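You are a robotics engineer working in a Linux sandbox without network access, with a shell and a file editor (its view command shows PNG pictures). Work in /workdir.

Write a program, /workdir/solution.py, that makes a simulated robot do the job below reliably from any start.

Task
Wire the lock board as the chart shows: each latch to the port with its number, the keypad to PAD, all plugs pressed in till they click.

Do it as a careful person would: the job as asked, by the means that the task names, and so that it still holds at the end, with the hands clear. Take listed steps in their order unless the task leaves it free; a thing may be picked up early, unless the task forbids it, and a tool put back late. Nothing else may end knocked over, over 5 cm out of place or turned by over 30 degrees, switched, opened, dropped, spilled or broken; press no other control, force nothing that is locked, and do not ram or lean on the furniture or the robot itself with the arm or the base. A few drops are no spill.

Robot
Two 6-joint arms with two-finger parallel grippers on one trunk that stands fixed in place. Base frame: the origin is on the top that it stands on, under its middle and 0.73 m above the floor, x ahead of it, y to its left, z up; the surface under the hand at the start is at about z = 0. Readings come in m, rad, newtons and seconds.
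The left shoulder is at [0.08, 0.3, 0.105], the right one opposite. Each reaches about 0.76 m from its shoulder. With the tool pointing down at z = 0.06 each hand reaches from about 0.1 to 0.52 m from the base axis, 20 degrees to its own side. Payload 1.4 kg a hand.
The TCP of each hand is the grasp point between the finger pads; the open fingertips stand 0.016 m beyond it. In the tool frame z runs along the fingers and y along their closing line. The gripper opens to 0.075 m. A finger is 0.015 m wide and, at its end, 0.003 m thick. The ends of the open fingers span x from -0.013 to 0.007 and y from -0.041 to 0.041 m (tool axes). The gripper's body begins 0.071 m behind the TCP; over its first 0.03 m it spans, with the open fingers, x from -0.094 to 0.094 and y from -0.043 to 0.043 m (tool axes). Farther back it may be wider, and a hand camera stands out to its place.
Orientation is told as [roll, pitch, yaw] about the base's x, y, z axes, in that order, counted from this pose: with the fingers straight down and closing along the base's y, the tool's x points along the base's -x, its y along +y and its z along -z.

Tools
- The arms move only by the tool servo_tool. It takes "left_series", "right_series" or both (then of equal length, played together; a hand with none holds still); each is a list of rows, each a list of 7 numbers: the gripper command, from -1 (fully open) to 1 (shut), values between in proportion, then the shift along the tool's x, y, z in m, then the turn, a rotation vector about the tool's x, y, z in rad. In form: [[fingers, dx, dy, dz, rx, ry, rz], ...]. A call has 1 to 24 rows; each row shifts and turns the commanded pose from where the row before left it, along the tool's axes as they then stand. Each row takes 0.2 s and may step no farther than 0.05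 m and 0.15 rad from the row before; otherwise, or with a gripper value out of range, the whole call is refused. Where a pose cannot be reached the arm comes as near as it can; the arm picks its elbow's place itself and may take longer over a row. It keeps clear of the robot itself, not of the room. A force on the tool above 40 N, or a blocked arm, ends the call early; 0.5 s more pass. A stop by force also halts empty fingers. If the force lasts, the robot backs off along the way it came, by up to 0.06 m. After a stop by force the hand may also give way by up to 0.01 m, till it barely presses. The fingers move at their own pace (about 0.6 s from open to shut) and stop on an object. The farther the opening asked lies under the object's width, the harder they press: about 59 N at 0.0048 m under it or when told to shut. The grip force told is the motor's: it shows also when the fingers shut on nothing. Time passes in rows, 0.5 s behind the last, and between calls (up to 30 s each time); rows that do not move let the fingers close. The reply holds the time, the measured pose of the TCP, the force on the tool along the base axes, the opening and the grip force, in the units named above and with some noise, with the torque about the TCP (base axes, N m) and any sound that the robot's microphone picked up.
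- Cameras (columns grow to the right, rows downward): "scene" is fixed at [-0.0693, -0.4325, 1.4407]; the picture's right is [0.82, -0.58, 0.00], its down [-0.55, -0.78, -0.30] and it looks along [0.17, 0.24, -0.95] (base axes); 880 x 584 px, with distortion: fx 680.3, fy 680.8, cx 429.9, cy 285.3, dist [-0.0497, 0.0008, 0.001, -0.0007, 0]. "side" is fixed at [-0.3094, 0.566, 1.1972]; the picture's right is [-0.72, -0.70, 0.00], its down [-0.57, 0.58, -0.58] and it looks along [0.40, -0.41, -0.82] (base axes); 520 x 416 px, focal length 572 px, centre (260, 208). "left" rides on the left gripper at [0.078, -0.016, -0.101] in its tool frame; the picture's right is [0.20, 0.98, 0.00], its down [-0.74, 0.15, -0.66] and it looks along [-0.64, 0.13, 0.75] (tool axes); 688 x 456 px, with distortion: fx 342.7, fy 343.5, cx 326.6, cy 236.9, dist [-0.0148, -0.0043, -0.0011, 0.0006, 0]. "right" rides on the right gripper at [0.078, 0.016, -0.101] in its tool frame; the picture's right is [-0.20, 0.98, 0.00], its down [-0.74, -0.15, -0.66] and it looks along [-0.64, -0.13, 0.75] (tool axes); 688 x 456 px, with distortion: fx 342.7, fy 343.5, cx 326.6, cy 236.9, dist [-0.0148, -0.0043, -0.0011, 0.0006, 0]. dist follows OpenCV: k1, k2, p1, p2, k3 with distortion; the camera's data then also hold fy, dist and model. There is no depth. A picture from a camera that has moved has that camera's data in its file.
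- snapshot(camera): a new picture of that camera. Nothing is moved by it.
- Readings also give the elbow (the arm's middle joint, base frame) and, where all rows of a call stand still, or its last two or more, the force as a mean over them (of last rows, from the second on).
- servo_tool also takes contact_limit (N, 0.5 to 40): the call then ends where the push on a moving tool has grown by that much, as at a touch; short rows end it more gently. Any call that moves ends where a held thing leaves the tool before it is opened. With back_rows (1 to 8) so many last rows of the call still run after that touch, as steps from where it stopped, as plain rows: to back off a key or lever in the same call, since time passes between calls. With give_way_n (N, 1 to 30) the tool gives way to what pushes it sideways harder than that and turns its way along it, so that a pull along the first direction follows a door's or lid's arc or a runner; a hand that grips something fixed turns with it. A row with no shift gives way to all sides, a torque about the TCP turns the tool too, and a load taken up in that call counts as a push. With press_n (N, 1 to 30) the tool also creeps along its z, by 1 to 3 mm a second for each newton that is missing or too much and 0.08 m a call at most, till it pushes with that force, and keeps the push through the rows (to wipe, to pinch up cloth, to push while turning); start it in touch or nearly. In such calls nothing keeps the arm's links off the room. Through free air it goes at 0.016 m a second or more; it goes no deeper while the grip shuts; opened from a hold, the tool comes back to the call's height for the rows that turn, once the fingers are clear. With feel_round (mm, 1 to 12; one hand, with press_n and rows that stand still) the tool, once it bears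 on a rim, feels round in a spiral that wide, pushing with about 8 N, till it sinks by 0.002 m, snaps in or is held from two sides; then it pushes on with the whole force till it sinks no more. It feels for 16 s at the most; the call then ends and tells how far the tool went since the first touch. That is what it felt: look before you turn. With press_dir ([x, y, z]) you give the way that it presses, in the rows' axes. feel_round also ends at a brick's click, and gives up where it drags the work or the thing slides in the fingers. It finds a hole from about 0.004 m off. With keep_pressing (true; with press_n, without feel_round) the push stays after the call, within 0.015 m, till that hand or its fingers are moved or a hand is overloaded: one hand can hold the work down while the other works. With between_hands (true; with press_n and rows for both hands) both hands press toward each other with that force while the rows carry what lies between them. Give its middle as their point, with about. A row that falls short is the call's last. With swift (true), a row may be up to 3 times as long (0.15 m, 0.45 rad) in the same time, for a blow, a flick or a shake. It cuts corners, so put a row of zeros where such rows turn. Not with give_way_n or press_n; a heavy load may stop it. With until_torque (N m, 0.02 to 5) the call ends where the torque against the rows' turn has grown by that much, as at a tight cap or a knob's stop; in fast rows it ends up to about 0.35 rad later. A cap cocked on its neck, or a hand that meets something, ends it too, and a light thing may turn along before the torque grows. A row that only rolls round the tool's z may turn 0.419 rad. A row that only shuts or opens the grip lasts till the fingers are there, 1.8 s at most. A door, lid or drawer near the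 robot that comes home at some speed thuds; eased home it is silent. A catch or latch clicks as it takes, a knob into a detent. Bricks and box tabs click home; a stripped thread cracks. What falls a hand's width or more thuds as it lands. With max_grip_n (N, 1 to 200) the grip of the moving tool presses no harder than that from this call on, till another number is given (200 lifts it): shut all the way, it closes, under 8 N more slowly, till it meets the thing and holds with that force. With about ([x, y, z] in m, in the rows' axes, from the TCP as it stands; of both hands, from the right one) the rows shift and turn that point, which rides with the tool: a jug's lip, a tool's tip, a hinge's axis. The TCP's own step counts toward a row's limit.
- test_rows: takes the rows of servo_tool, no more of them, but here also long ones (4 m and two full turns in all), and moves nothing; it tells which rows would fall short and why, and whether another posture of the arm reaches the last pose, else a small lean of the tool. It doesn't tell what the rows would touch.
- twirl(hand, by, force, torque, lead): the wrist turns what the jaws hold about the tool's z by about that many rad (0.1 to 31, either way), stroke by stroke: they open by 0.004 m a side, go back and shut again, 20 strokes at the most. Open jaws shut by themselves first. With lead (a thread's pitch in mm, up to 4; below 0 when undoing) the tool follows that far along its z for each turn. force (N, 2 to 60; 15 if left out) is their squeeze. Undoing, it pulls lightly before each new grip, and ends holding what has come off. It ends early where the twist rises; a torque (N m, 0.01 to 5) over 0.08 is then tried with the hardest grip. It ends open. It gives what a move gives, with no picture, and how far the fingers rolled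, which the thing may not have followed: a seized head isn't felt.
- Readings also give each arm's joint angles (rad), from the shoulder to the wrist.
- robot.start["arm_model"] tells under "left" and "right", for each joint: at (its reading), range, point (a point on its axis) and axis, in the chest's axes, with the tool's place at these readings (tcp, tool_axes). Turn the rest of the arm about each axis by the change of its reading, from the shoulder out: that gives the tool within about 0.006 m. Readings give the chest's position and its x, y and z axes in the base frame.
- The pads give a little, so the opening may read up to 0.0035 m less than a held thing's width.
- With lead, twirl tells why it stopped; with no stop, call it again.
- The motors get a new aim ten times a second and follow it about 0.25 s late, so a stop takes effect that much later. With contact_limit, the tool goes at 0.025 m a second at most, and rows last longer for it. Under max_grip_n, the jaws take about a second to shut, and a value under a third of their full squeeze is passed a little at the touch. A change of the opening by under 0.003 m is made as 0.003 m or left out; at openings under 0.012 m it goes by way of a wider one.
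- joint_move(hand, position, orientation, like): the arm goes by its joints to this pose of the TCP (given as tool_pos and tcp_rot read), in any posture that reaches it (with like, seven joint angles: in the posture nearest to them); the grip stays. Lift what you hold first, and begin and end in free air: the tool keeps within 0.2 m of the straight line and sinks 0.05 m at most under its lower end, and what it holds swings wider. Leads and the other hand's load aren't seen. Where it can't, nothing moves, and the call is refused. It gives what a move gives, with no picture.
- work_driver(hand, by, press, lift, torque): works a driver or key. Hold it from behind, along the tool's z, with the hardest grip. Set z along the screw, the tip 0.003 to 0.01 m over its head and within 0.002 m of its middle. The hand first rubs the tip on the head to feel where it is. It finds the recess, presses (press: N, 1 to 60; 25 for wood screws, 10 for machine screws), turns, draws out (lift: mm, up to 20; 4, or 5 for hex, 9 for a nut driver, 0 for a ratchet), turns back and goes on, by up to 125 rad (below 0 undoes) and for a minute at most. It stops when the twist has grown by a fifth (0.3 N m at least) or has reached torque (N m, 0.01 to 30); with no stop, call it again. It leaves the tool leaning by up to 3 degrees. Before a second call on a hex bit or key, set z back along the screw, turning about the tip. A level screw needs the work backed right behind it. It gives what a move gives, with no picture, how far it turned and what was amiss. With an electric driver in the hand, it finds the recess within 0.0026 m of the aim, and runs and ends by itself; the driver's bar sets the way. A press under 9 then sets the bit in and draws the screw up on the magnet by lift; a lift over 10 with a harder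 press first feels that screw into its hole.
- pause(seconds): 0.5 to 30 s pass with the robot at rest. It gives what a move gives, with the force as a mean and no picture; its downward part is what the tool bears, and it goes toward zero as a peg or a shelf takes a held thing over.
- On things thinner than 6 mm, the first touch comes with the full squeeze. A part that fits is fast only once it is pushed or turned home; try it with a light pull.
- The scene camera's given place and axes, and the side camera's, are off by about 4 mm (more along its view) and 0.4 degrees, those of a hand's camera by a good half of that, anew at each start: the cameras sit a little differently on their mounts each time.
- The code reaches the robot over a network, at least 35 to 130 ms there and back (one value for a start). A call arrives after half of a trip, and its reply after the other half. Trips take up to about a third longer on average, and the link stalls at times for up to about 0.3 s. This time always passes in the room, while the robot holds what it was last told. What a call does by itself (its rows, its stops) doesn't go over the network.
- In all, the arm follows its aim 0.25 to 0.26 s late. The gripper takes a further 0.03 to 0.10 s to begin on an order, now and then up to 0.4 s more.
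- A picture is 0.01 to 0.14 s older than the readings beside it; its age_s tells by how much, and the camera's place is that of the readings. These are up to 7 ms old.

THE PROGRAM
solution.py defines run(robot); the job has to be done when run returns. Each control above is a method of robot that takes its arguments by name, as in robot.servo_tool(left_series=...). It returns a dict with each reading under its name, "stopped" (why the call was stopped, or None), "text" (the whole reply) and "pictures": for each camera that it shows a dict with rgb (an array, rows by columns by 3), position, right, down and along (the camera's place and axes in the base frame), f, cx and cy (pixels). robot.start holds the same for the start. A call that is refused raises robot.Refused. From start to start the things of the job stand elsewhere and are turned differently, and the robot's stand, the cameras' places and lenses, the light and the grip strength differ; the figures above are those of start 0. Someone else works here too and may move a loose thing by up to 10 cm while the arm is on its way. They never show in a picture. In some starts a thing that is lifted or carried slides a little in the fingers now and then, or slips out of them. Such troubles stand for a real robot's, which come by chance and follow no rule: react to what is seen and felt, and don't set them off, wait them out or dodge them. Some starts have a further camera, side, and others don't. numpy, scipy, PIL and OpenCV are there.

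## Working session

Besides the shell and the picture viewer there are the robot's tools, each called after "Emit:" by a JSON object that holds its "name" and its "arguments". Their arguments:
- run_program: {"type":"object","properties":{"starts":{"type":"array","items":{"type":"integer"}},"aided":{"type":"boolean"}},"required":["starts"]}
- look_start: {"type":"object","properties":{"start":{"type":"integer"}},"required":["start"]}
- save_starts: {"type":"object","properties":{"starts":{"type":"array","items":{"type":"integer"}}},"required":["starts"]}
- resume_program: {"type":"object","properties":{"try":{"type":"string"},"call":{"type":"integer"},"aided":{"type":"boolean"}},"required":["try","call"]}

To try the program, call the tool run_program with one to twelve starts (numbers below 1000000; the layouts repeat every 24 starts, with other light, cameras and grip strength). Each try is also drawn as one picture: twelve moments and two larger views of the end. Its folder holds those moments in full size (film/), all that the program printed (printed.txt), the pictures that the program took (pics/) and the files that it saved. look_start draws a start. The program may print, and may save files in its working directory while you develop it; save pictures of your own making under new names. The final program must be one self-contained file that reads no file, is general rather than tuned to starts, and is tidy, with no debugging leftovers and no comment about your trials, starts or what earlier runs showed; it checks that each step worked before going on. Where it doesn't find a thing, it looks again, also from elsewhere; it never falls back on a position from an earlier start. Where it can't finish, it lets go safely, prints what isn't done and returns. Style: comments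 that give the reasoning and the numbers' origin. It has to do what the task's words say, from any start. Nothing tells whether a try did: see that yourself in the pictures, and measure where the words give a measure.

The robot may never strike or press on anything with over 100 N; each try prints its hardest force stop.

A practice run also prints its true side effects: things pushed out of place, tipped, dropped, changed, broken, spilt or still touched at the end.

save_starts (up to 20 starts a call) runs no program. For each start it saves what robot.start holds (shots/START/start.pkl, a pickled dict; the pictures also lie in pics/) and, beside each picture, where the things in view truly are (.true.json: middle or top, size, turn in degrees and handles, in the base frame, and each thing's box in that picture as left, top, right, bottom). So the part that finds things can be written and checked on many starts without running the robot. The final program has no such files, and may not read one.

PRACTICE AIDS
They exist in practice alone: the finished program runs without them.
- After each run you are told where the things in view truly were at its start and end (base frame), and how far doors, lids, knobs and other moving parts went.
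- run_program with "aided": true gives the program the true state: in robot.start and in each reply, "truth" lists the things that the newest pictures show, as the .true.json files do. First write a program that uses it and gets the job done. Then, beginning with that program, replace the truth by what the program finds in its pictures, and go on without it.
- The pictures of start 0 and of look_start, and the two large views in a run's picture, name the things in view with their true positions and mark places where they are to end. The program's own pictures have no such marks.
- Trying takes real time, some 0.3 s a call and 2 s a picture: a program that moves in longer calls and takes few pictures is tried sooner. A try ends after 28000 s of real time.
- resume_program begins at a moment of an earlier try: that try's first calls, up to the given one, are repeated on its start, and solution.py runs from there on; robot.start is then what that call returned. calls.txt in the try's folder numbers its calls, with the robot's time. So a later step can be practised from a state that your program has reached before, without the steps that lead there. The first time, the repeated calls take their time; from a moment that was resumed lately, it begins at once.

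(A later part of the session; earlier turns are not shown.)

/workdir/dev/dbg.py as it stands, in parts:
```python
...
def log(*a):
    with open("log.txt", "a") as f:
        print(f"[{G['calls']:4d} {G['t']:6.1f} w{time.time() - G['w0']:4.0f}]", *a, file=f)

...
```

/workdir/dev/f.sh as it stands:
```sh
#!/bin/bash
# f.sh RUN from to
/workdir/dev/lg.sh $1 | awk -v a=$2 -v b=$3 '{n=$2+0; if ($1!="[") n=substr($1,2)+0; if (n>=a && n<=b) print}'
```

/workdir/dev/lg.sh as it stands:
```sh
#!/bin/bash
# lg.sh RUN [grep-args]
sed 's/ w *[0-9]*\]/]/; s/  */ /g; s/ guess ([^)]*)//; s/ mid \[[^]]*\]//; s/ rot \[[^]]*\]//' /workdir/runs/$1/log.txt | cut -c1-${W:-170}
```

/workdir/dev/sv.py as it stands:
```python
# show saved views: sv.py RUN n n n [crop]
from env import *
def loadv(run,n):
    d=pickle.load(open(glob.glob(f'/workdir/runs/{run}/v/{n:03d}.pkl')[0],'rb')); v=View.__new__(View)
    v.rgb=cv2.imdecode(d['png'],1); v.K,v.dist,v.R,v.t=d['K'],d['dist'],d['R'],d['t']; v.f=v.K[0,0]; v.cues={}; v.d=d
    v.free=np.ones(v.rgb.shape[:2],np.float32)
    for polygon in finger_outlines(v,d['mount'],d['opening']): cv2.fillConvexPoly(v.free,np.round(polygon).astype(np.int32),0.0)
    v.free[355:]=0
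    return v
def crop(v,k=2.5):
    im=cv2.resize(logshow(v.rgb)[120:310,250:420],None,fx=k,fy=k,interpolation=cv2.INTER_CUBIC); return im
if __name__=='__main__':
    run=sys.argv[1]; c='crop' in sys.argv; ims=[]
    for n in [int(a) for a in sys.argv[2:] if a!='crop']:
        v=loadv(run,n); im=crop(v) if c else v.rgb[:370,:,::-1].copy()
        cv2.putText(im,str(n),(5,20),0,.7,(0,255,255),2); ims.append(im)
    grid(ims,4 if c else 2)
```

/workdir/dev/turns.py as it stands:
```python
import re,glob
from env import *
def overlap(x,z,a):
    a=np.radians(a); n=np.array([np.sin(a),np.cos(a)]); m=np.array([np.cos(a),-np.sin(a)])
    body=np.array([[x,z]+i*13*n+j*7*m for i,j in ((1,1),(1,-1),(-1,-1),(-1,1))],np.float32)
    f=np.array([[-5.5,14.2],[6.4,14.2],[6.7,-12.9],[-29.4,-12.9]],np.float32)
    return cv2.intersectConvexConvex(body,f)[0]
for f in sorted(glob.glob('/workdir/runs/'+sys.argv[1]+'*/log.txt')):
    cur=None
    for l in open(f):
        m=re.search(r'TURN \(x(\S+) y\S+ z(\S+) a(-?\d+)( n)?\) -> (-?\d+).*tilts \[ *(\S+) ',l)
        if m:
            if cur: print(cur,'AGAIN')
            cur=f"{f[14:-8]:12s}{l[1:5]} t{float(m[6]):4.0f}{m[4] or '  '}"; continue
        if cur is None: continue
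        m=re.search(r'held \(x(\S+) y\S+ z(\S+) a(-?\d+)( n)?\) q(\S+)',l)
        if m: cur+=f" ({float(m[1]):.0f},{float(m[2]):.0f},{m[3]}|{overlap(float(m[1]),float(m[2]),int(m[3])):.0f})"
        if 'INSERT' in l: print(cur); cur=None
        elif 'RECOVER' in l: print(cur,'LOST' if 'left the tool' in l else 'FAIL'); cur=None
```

View /workdir/dev/t.png

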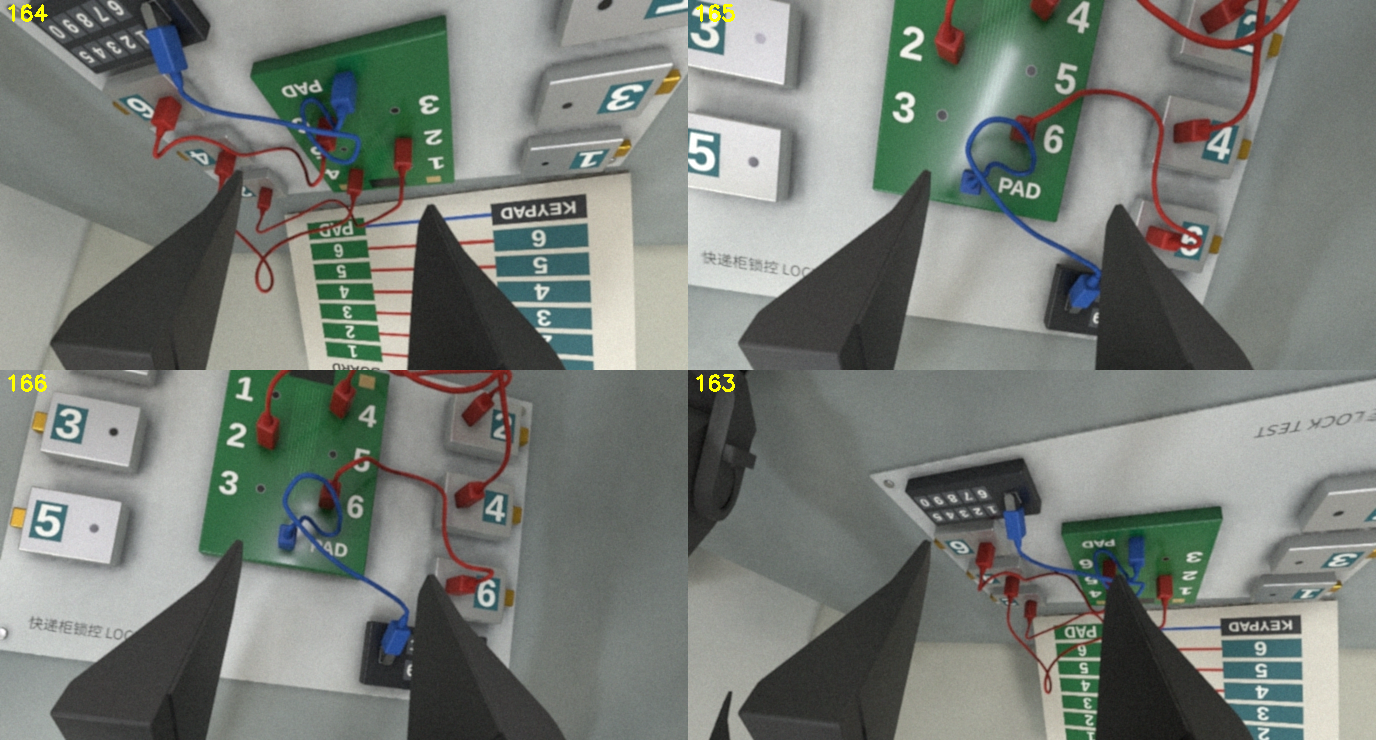

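```bash
cd /workdir/dev; cat > t1.py <<'E'
import re,glob,numpy as np,collections
C=collections.Counter()
for f in sorted(glob.glob('/workdir/runs/03[1-5]*/log.txt')):
    for l in open(f):
        m=re.search(r'held \((.*?)\) q([\d.]+) guess.*open ([\d.]+)/([\d.]+)',l)
        if m:
            w=float(m[3])+float(m[4])/59; C[(float(m[4])>20, round(w*5)/5)]+=1
print(sorted(C.items()))
E
python3 t1.py; python3 turns.py 035 | cut -c1-260
```

```text
[((False, 13.8), 25), ((False, 14.0), 43), ((False, 14.2), 2), ((False, 14.6), 6), ((False, 14.8), 45), ((False, 15.0), 82), ((False, 15.2), 1), ((True, 13.6), 6), ((True, 13.8), 14), ((True, 14.0), 53), ((True, 14.2), 3), ((True, 14.4), 2), ((True, 14.6), 6), ((True, 14.8), 69), ((True, 15.0), 82), ((True, 15.2), 16), ((True, 15.4), 2), ((True, 15.6), 3), ((True, 15.8), 1)]
035_start11   18 t -24   (3,11,74|180) (1,12,57|171) (-3,14,28|157) (-5,14,11|155)
035_start11  110 t -46 n (4,6,97|214) (3,9,74|213) (0,11,56|190) (-3,14,48|141) (-7,16,38|76) (-14,17,33|3) (-15,18,30|0) LOST
035_start11  159 t  12 n (-3,12,-64|161) (-3,12,-63|158) (0,17,-49|82) (5,13,-19|109) (10,11,10|71)
035_start11  199 t -29 n (3,7,81|222) (2,8,67|230) (-0,10,49|214) (-3,11,36|203) (-4,12,30|179)
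035_start11  255 t -23   (3,10,74|190) (0,13,57|163) (-2,13,43|154) (-9,16,13|86)
035_start11  298 t -23   (3,5,75|238) (1,7,62|253) (0,7,51|263) (-0,8,49|265) (-4,10,37|226) (-8,10,24|174)
035_start11  344 t -13   (-1,11,65|186) (-2,12,55|170) (-6,13,35|136) (-12,13,14|90)
035_start11  385 t -22   (4,10,72|184) (1,14,56|148) (-3,16,43|110) (-8,17,29|55)
035_start11  424 t -24   (1,10,73|208) (-1,11,63|188) (-4,13,42|150) (-7,14,29|107)
035_start11  517 t -30   (4,6,76|222) (4,5,85|217) (3,8,60|225) (3,6,101|217) (-0,13,54|156) (-10,18,28|37)
035_start11  677 t  21 n (-5,9,-72|213) (-2,14,-38|147) (-2,14,-38|146) (-2,15,-36|134) (-2,15,-36|138) (1,10,-33|185) (1,9,-36|196) (6,7,1|139)
035_start11  764 t -27   (15,9,87|61) (12,14,63|68) (6,20,29|70) (2,22,13|59)
035_start5    16 t -20   (2,11,65|185) (1,12,56|183) (-0,13,50|173) (-4,14,34|147) (-8,14,21|114)
035_start5    97 t  34   (-6,11,-87|176) (-4,13,-60|153) (-1,14,-38|139) (4,13,-16|118) (7,12,-3|101)
035_start5   142 t -34   (2,10,87|191) (0,12,74|171) (-4,13,36|163) (-4,13,34|155) (-5,14,27|140)
035_start5   188 t -26   (2,7,78|233) (-0,10,66|208) (-2,12,47|188) (-5,12,24|180)
035_start5   229 t -24 n (4,21,74|26) (-4,25,38|7)
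035_start5   259 t -30   (0,11,56|190) (-1,12,51|191) (-2,12,50|171) (-5,14,37|128)
035_start5   312 t -20 n (6,22,64|27) (0,25,39|16) (-5,26,17|9)
035_start5   349 t -43   (3,9,96|183) (3,9,97|185) (1,12,74|156) (-2,14,55|130) (-4,16,45|92) (-9,16,23|61)
035_start5   392 t  23   (-5,12,-74|167) (-4,13,-64|156) (-1,17,-37|105) (4,14,-20|111) (10,10,13|65) (11,9,12|59) FAIL
035_start5   432 t  24   (-5,11,-76|177) (-4,13,-65|147) (-2,15,-52|118) (-2,19,-40|82) FAIL
035_start5   466 t  13   (-1,12,-65|143) (2,16,-32|93) (2,15,-34|104) (2,15,-37|106) (2,13,-42|117) (2,13,-43|120) (6,6,-7|145) (2,10,-65|161) AGAIN
035_start5   490 t  14   (1,11,-67|141) (1,12,-66|133) (5,10,-34|115) (9,8,0|84)
035_start5   563 t -10 n (-1,10,-34|204) (1,8,-33|212) (3,9,-9|173) (5,10,22|178)
035_start5   611 t -25   (2,12,76|166) (-0,13,63|148) (-0,13,63|148) (-3,14,43|128) (-7,16,32|78)
035_start5   658 t -46 n (6,10,98|136) (3,16,71|102) (-1,18,41|79) (-3,19,30|71)
035_start5   697 t -26   (1,11,76|174) (-1,12,67|160) (-4,14,46|132) (-7,14,17|118)
035_start5   740 t -34   (4,10,87|167) (1,14,65|136) (-1,16,43|104) (-5,18,26|76)
035_start5   779 t -39 n (3,11,88|163) (1,13,65|159) (-2,15,40|125) (-4,16,27|117)
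035_start5   819 t  13 n (-1,12,-65|147) (-0,11,-62|152) (-0,11,-62|152) (-0,11,-62|151) AGAIN
035_start5   840 t  10 n (-0,12,-62|148) (0,11,-59|149) (2,13,-40|115) (6,8,-17|140) (7,6,-13|132) (10,2,8|80)
```

```bash
cd /workdir; W=175 dev/f.sh 035_start5 392 413 | grep -v "  v[0-9]"; echo;  W=175 dev/f.sh 035_start5 432 446| grep -v "  v[0-9]"; echo; W=175 dev/f.sh 035_start5 819 840| grep -v "  v[0-9]"; W=60 dev/f.sh 035_start5 392 446 | grep -o "  v[0-9]*" | tr -d '\n'
```

```text
[ 392 577.2] v110 left [ -17.3 -272.3 57.2] f173 t-14 r0 marks 4 d[-0.3 -0.4 -0.5] 
[ 392 577.2] held (x-5.0 y0.2 z11.6 a-75) q0.91 open 13.9/60.4 tip [ 12.1 -275.6 46.5] 
[ 392 577.2] cp source [ -10.1 -275.2 7.6]
[ 392 577.2] TURN (x-5.0 y0.2 z11.6 a-75) -> 5 at [-25. -70. 18.] way [0. 1. 0.] tilts [ 22.9 -10. ]
[ 394 582.1] v111 left [-24. -93. 53.8] f-91 t23 r-0 marks 11 d[-0.2 -0. -0.2] 
[ 394 582.1] held (x-5.0 y0.3 z11.7 a-74) q0.89 open 13.9/59.9 tip [-23.9 -76. 27.2] 
[ 397 586.0] bear [0. 4. 0.] aim [-25. -62.3 14.6] got [-25.5 -64.2 9.5] F [ 2.9 -6.5 -4.6]
[ 399 587.0] v112 left [-29.5 -84.4 46.6] f-90 t24 r2 marks 14 d[ 1.4 1.3 -1. ] 
[ 399 587.0] held (x-3.7 y0.2 z12.6 a-64) q0.90 open 14.9/4.9 tip [-30.5 -71.6 17. ] 
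[ 403 591.4] bear [0. 5.2 0. ] aim [-25. -60.3 15.2] got [-27.1 -59. 10.3] F [-0.6 -2.1 -4.1]
[ 405 592.4] v113 left [-23.6 -78.8 57.5] f-89 t16 r0 marks 11 d[ 0.6 0.9 -0.1] 
[ 405 592.4] held (x-0.8 y0.5 z16.7 a-37) q0.73 open 14.9/5.7 tip [-24.2 -74.8 20.7] 
[ 407 595.3] bear [0. 4.7 0. ] aim [-25. -59.3 14.3] got [-25.8 -58.2 10.1] F [-2. -0.8 -1.8]
[ 409 596.3] v114 left [-26. -72.6 60.6] f-89 t1 r1 marks 13 d[ 0.4 -0.3 -0.1] 
[ 409 596.3] held (x3.5 y0.2 z14.0 a-20) q0.90 open 14.9/5.1 tip [-26.8 -69.6 25.8] 
[ 411 599.2] bear [0. 5.1 0. ] aim [-25. -57.8 11.7] got [-25.6 -57. 9.2] F [-3.9 -0.5 -0.7]
[ 413 600.1] v115 left [-27.7 -68.9 57. ] f-89 t-10 r1 marks 9 d[ 1.3 -0.3 -0.1] 
[ 413 600.1] held (x10.5 y0.3 z9.6 a13) q0.37 open 14.9/4.6 tip [-28.4 -78.9 23.9] 
[ 413 600.1] held (x10.9 y0.2 z9.1 a12) q0.39 open 14.9/4.6 tip [-28.3 -79.2 24.3] 
[ 413 600.1] RECOVER <run_path>.Setback: the plug sits badly in the fingers

[ 432 631.2] v120 left [ -47.7 -268.8 56.7] f171 t-13 r-0 marks 6 d[-0.3 -0.2 -1.2] 
[ 432 631.2] held (x-5.4 y0.1 z11.5 a-76) q0.92 open 13.9/59.6 tip [ -18.1 -273.5 46.4] 
[ 432 631.2] cp source [ -41.7 -273.5 7.3]
[ 432 631.2] TURN (x-5.4 y0.1 z11.5 a-76) -> 5 at [-80. -70. 18.] way [0. 1. 0.] tilts [ 23.8 -10. ]
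[ 434 636.3] v121 left [-76.8 -93.4 55. ] f-90 t24 r-0 marks 15 d[-0.2 -0.1 0. ] 
[ 434 636.3] held (x-5.0 y0.2 z11.1 a-76) q0.86 open 13.9/60.3 tip [-76.7 -76.3 29.1] 
[ 438 641.8] bear [0. 4. 0.] aim [-80. -62.4 14.8] got [-74.3 -64.1 13.4] F [ 0.5 -4. -2.1]
[ 440 642.7] v122 left [-72.3 -83.9 56.1] f-90 t24 r-2 marks 15 d[ 0.8 1. -0.5] 
[ 440 642.7] held (x-4.2 y0.3 z13.2 a-65) q0.90 open 14.9/4.9 tip [-71.8 -71.2 25.6] 
[ 444 647.6] bear [0. 5.2 0. ] aim [-80. -59.8 15.4] got [-79. -59.6 11.6] F [ 0.7 -2.8 -4. ]
[ 446 648.6] v123 left [-76. -78.7 59.2] f-89 t16 r-1 marks 15 d[ 0.5 0.6 -0.3] 
[ 446 648.6] held (x-2.0 y0.4 z15.2 a-52) q0.37 open 14.9/4.6 tip [-76.2 -68.2 26.2] 
[ 446 648.6] held (x-2.2 y0.4 z18.8 a-40) q0.33 open 14.9/4.6 tip [-76. -73.1 20.4] 
[ 446 648.6] RECOVER <run_path>.Setback: the plug sits badly in the fingers

[ 819 1168.6] v230 left [ 64.1 255.3 64.1] f-162 t-26 r1 marks 0 d[0. 0. 0.] 
[ 819 1168.6] held (x-0.9 y0.4 z12.1 a-65 n) q0.92 open 12.9/59.9 tip [ 90.6 264.6 53.8] 
[ 819 1168.6] cp source [ 69. 257.3 8.3]
[ 819 1168.6] TURN (x-0.9 y0.4 z12.1 a-65 n) -> 5 at [25. 70. 18.] way [ 0. -1. 0.] tilts [ 12.8 -10. ]
[ 821 1173.2] v231 left [25.4 93.7 60.1] f91 t13 r1 marks 0 d[0. 0. 0.] 
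[ 821 1173.2] held (x-0.7 y0.3 z11.8 a-65 n) q0.90 open 13.2/60.3 tip [26.5 78.6 34.7] 
[ 825 1178.1] bear [ 0. -4. 0.] aim [25. 61.6 14.6] got [36.4 66.6 14.9] F [ 0.2 4.4 -0.7]
[ 827 1179.0] v232 left [32.5 85.5 51.8] f90 t12 r3 marks 3 d[ 0.4 -0.5 -0.6] 
[ 827 1179.0] held (x-0.1 y0.4 z11.3 a-62 n) q0.89 open 13.9/5.2 tip [34.1 70.6 26.8] 
[ 831 1183.5] bear [ 0. -6.6 0. ] aim [25. 62.1 13.9] got [30.9 60.2 18.1] F [0.7 4.5 1. ]
[ 833 1184.4] v233 left [26.5 79.4 55.4] f90 t10 r2 marks 3 d[ 0.4 -0.9 -1.1] 
[ 833 1184.4] held (x-0.2 y0.4 z11.4 a-62 n) q0.90 open 13.9/5.4 tip [27.4 63.9 30.6] 
[ 837 1189.0] bear [ 0. -9.3 0. ] aim [25. 62.1 14. ] got [29.2 57.3 16.9] F [-5.1 7.3 0.2]
[ 839 1190.0] v234 left [22.3 77.8 54.7] f90 t11 r1 marks 3 d[ 0.3 0.3 -0.4] 
[ 839 1190.0] held (x-0.1 y0.4 z11.4 a-62 n) q0.90 open 13.9/5.2 tip [23.1 62.5 29.8] 
[ 840 1191.5] TURN (x-0.1 y0.4 z11.4 a-62 n) -> 5 at [-80. 70. 18.] way [ 0. -1. 0.] tilts [ 10.2 -10. ]
```

```bash
cd /workdir/dev; python3 sv.py 035_start5 111 114 115 123 231 232 233 234 crop
```

```text
(no output)
```

View /workdir/dev/t.png

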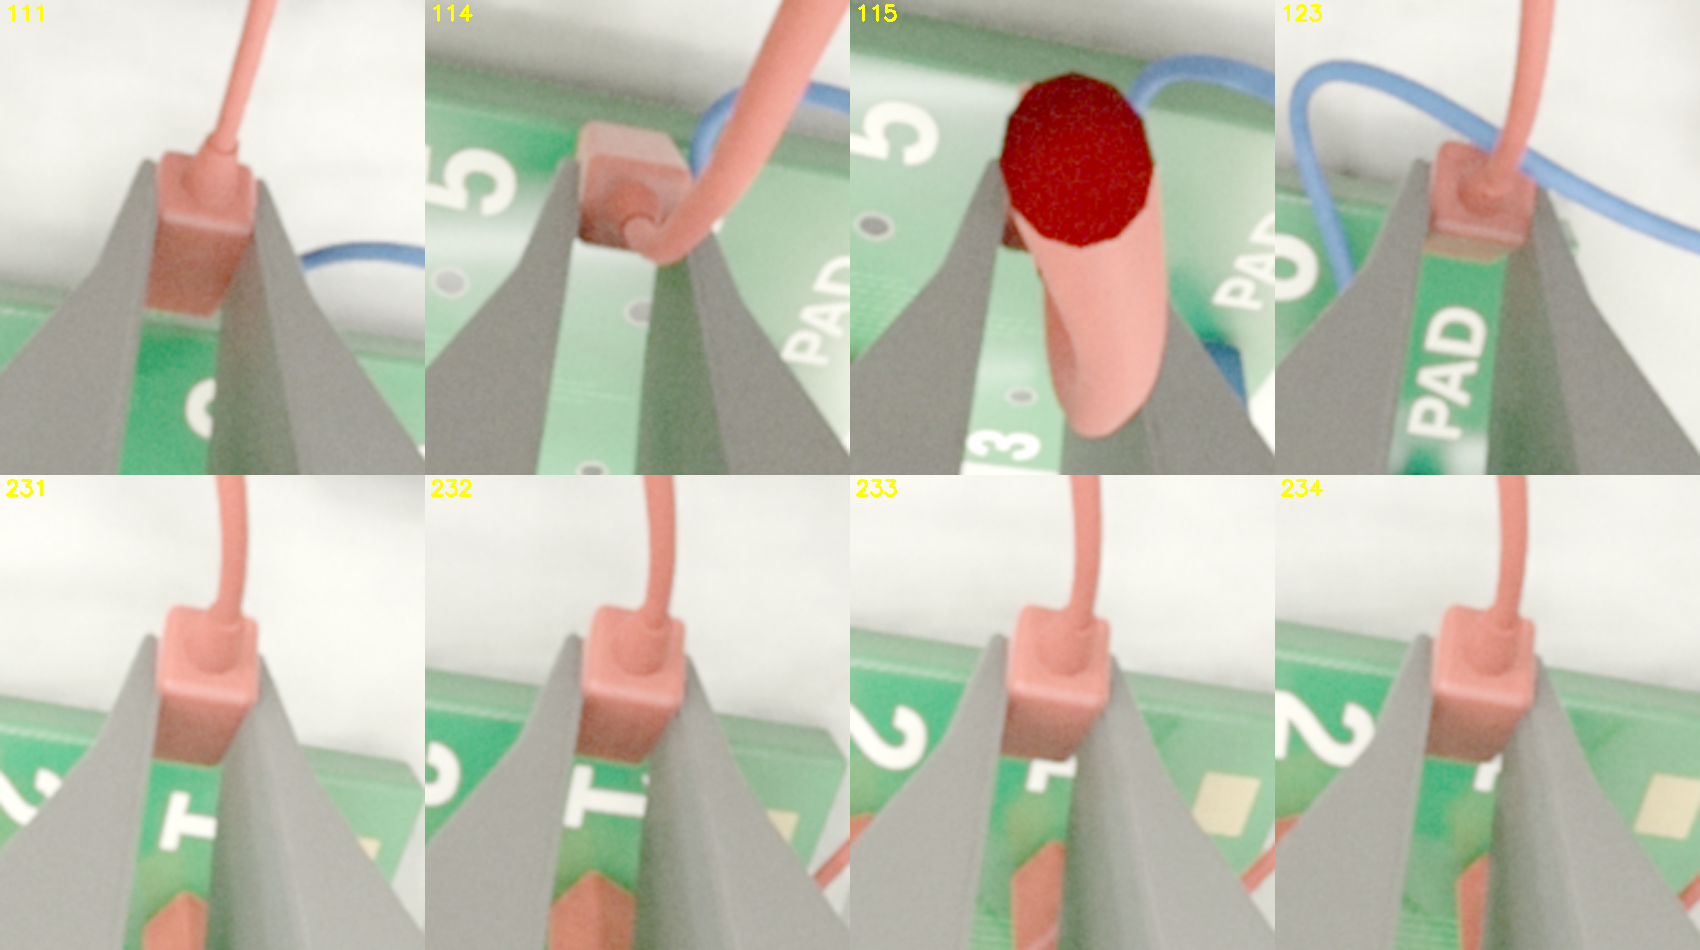

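```bash
cd /workdir; W=175 dev/f.sh 035_start5 219 229 | grep -v "plugs\|trace"; echo;  W=175 dev/f.sh 035_start5 300 312| grep -v "plugs\|trace"; echo; W=175 dev/f.sh 035_start11 751 764| grep -v "plugs\|trace"
```

```text
[ 219 318.8] v62 left [ 13.4 -100. 144.6] f-90 t45 r-0 marks 21 d[0.3 0.1 0.3] 
[ 219 318.8] END r[ 16.1 -206.2 11.6] hd-136 tl73 y1.0 q0.88
[ 219 318.8] best of 1: 10.7 r[ 16.1 -206.2 11.6] hd-136 tl73 y1.0 q0.88 left [ 18.7 -205.6 20.1] f-164 t-1 r1
[ 221 324.6] v63 left [ 18. -205.8 73.1] f-164 t-1 r1 marks 15 d[ 0. 1.8 -1.2] 
[ 221 324.6] track r[ 16.6 -205.3 11.6] hd-137 tl74 y1.0 q0.84 
[ 221 324.6] grasp 7.9 [ 19.3 -204.7 20.1] f-165 t-0 r1 (x2.9 y0.0 z8.5 a75) 0.032
[ 223 326.3] v64 left [ 17.7 -205.6 35. ] f-166 t-0 r1 marks 9 d[-0.4 -0.9 -0.2] 
[ 223 326.3] track r[ 16.7 -205.1 11.8] hd-138 tl75 y1.0 q0.76 
[ 229 336.4] v65 left [ 18.2 -206.5 58.4] f-165 t0 r0 marks 12 d[ 0.7 0.8 -0.6] 
[ 229 336.4] held (x4.7 y0.3 z19.8 a76 n) q0.89 open 12.9/59.8 tip [ -7.1 -212.9 33.4] 
[ 229 336.4] cp source [ 16.1 -206.2 11.6]
[ 229 336.4] TURN (x4.7 y0.3 z19.8 a76 n) -> 25 at [ 25. -70. 18.] way [0. 1. 0.] tilts [-24.4 -20. ]

[ 302 447.7] v84 left [ 47.6 -21.5 159.4] f120 t-30 r-1 marks 3 d[-0.4 1.2 -0.9] 
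[ 302 447.7] END r[ 33.2 -247.9 9.2] hd-133 tl89 y1.0 q0.90
[ 302 447.7] best of 1: 9.9 r[ 33.2 -247.9 9.2] hd-133 tl89 y1.0 q0.90 left [ 35. -244.8 17.5] f-119 t4 r1
[ 304 455.1] v85 left [ 37.1 -241.5 74.7] f-119 t4 r0 marks 6 d[-0.7 2.5 -1.1] 
[ 304 455.1] track r[ 33.8 -247.9 8.8] hd-127 tl87 y1.0 q0.84 
[ 304 455.1] grasp 6.1 [ 36.4 -244.1 16.5] f-127 t12 r-2 (x2.9 y0.0 z8.5 a75) 0.032
[ 306 456.9] v86 left [ 33.7 -238.2 37.9] f-127 t11 r-1 marks 4 d[-1.5 1.4 -0.4] 
[ 306 456.9] track r[ 33.8 -247.9 8.7] hd-128 tl84 y1.0 q0.87 
[ 312 463.6] v87 left [ 23.8 -235.1 64.9] f-127 t11 r1 marks 4 d[ 2.2 -0. -0.9] 
[ 312 463.6] held (x6.0 y0.4 z21.7 a67 n) q0.91 open 12.9/59.5 tip [ 3.9 -259.8 40.1] 
[ 312 463.6] cp source [ 33.2 -247.9 9.2]
[ 312 463.6] TURN (x6.0 y0.4 z21.7 a67 n) -> 25 at [ 25. -70. 18.] way [0. 1. 0.] tilts [-20. -20.]

[ 751 1126.8] === CONNECT blue keypad None
[ 753 1131.0] v215 left [-117.9 -16.3 189.3] f-120 t44 r-1 marks 17 d[ 0.1 -0.2 1. ] 
[ 753 1131.0] best of 1: 8.9 b[-278.1 -45. 8.9] hd118 tl90 y0.0 q0.94 right [-275.8 -49.4 16.4] f118 t15 r1
[ 754 1137.7] route gap 3
[ 755 1141.4] !! short t of reach, approached as far as the arm can: row 15 (row 15: the arm would meet the robot's body; short by 0.009 m and 0.017 rad)
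[ 757 1142.2] v216 right [-268.7 -61.8 75.4] f119 t15 r2 marks 0 d[0. 0. 0.] 
[ 757 1142.2] track b[-280.1 -43.2 6. ] hd119 tl90 y0.0 q0.91 
[ 757 1142.2] grasp 7.6 [-277.5 -48. 15.4] f119 t15 r0 (x2.9 y0.0 z10.5 a75) 0.032
[ 759 1144.0] v217 right [-274.6 -52.5 31.9] f118 t15 r-0 marks 0 d[0. 0. 0.] 
[ 759 1144.0] track b[-280.5 -43.5 5.9] hd119 tl89 y0.0 q0.86 
[ 764 1150.2] v218 right [-277.8 -49.1 63.4] f119 t14 r-0 marks 0 d[0. 0. 0.] 
[ 764 1150.2] held (x13.8 y0.4 z10.0 a80) q0.55 open 13.9/57.0 tip [-297.1 -13.1 59.1] 
[ 764 1150.2] held (x14.5 y0.5 z9.4 a79) q0.56 open 13.9/57.0 tip [-297.2 -12.7 59.6] 
[ 764 1150.2] cp source [-278.1 -45. 8.9]
[ 764 1150.2] TURN (x14.5 y0.5 z9.4 a79) -> 15 at [-112. -132. 18.] way [ 0. -1. 0.] tilts [-27.4 -10. ]
[ 764 1150.2] route gap -12
```

```bash
cd /workdir/dev; sed -n 135,175p ../src/20_plate.py; grep -n "plugs_in\|plug_at\|refine_plug" ../src/*.py | cut -c1-170
```

```text
TOP = 0.018
PORT = {n: (42 - 42 * ((n - 1) % 3), 28 if n <= 3 else -28) for n in range(1, 7)}
LATCH = {n: (62 - 80 * ((n - 1) // 2), 150 if n % 2 else -150) for n in range(1, 7)}
PAD, KEYPAD = (-82, 0), (-165, -97)
SOCKETS = {"keypad": KEYPAD, "PAD": PAD, **{f"latch {n}": LATCH[n] for n in LATCH},
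           **{f"port {n}": PORT[n] for n in PORT}}
# The blue lead may lie on the red ones, so it goes first. Far latches go before near ones,
# whose cords would arch in the hand's way.
WIRING = [("blue", "keypad", "PAD")] + [("red", f"latch {n}", f"port {n}") for n in (2, 4, 6, 1, 3, 5)]
# Boxes as centre x, y and half sizes.
PLATE_BOX = (-48, 0, 155, 225)
BOARD_BOX = (-9, 0, 95, 70)
KEYPAD_BOX = (-164.5, -135, 26.5, 55)
LATCH_BOX = {n: (x, 167 * np.sign(y), 26, 35) for n, (x, y) in LATCH.items()}
# The print's letters as strokes (right, down) in hundredths of their height.
STROKES = {
    "1": [[-23, -27, 5, -41, 3, 41], [-23, 44, 28, 44]],
    "2": [[-24, -28, -14, -40, 3, -42, 18, -37, 24, -21, 17, -6, -16, 24, -28, 41, 26, 41]],
    "3": [[-24, -30, -12, -40, 3, -42, 19, -35, 23, -21, 9, -1, -3, -1, 10, -1, 25, 18, 20, 35, 1, 42,
           -16, 39, -26, 28]],
    "4": [[17, 45, 15, -44, -33, 22, 31, 25]],
    "5": [[22, -42, -21, -41, -23, -2, 3, -9, 20, -3, 27, 18, 19, 36, 3, 42, -13, 40, -25, 30]],
    "6": [[21, -33, 10, -41, -6, -41, -19, -31, -26, -5, -21, 27, -11, 39, 4, 42, 19, 35, 26, 18, 20, 0,
           7, -7, -17, -2, -22, 12]],
    "7": [[-23, -40, 24, -39, -1, 8, -9, 37]],
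    "8": [[-5, -2, -14, -5, -22, -23, -16, -36, 0, -40, 15, -36, 23, -25, 12, -3, -15, 0, -25, 21, -18, 36,
           0, 41, 18, 36, 25, 20, 18, 6, 9, -3]],
    "9": [[-20, 32, -10, 38, 4, 39, 18, 30, 24, 9, 20, -26, 12, -37, -2, -40, -18, -35, -24, -17, -19, 0,
           -7, 7, 15, 3, 23, -12]],
    "0": [[-5, -39, -18, -31, -24, -1, -18, 33, 1, 41, 18, 32, 24, 2, 19, -30, 6, -39, -5, -39]],
    "P": [[-30, 40, -31, -41, 11, -40, 25, -33, 30, -19, 25, -1, 9, 6, -30, 7]],
    "A": [[-36, 41, 1, -46, 36, 42], [-24, 18, 24, 17]],
    "D": [[-32, 39, -33, -40, 6, -39, 27, -26, 33, 1, 25, 28, 6, 39, -35, 39]],
}
MAP_X, MAP_Y, MAP_STEP = 130.0, 250.0, 0.4      # the drawing's upper left corner and pixel size
PLATE_MATCH = 0.24                              # the drawing's correlation with other things stays under this


def draw_plate():
    """The plate seen from above, and its landmarks as boxes that each hold a distinct pattern."""
    fine = MAP_STEP / 3
../src/30_plug.py:205:def refine_plug(view, kind, pose, flat=False):
../src/30_plug.py:225:    fits = [refine_plug(view, plug.kind, (plug.axes @ rot_z(roll), plug.place), plug.flat) for roll in (0, np.pi / 2)]
../src/30_plug.py:246:def plug_at(view, kind, place):
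../src/30_plug.py:255:            plug = refine_plug(view, kind, (axes[k], place + shifts[score[k].argmax()]), axes is FLAT)
../src/30_plug.py:265:def plugs_in(view, kind, wanted=lambda place: True, level=0.012):
../src/30_plug.py:279:        plug = plug_at(view, kind, place)
../src/70_job.py:124:        return [plug for plug in plugs_in(view, kind, wanted, level)
../src/70_job.py:229:        seen = [either_side(view, refine_plug(view, plug.kind, plug.pose, plug.flat))]
```

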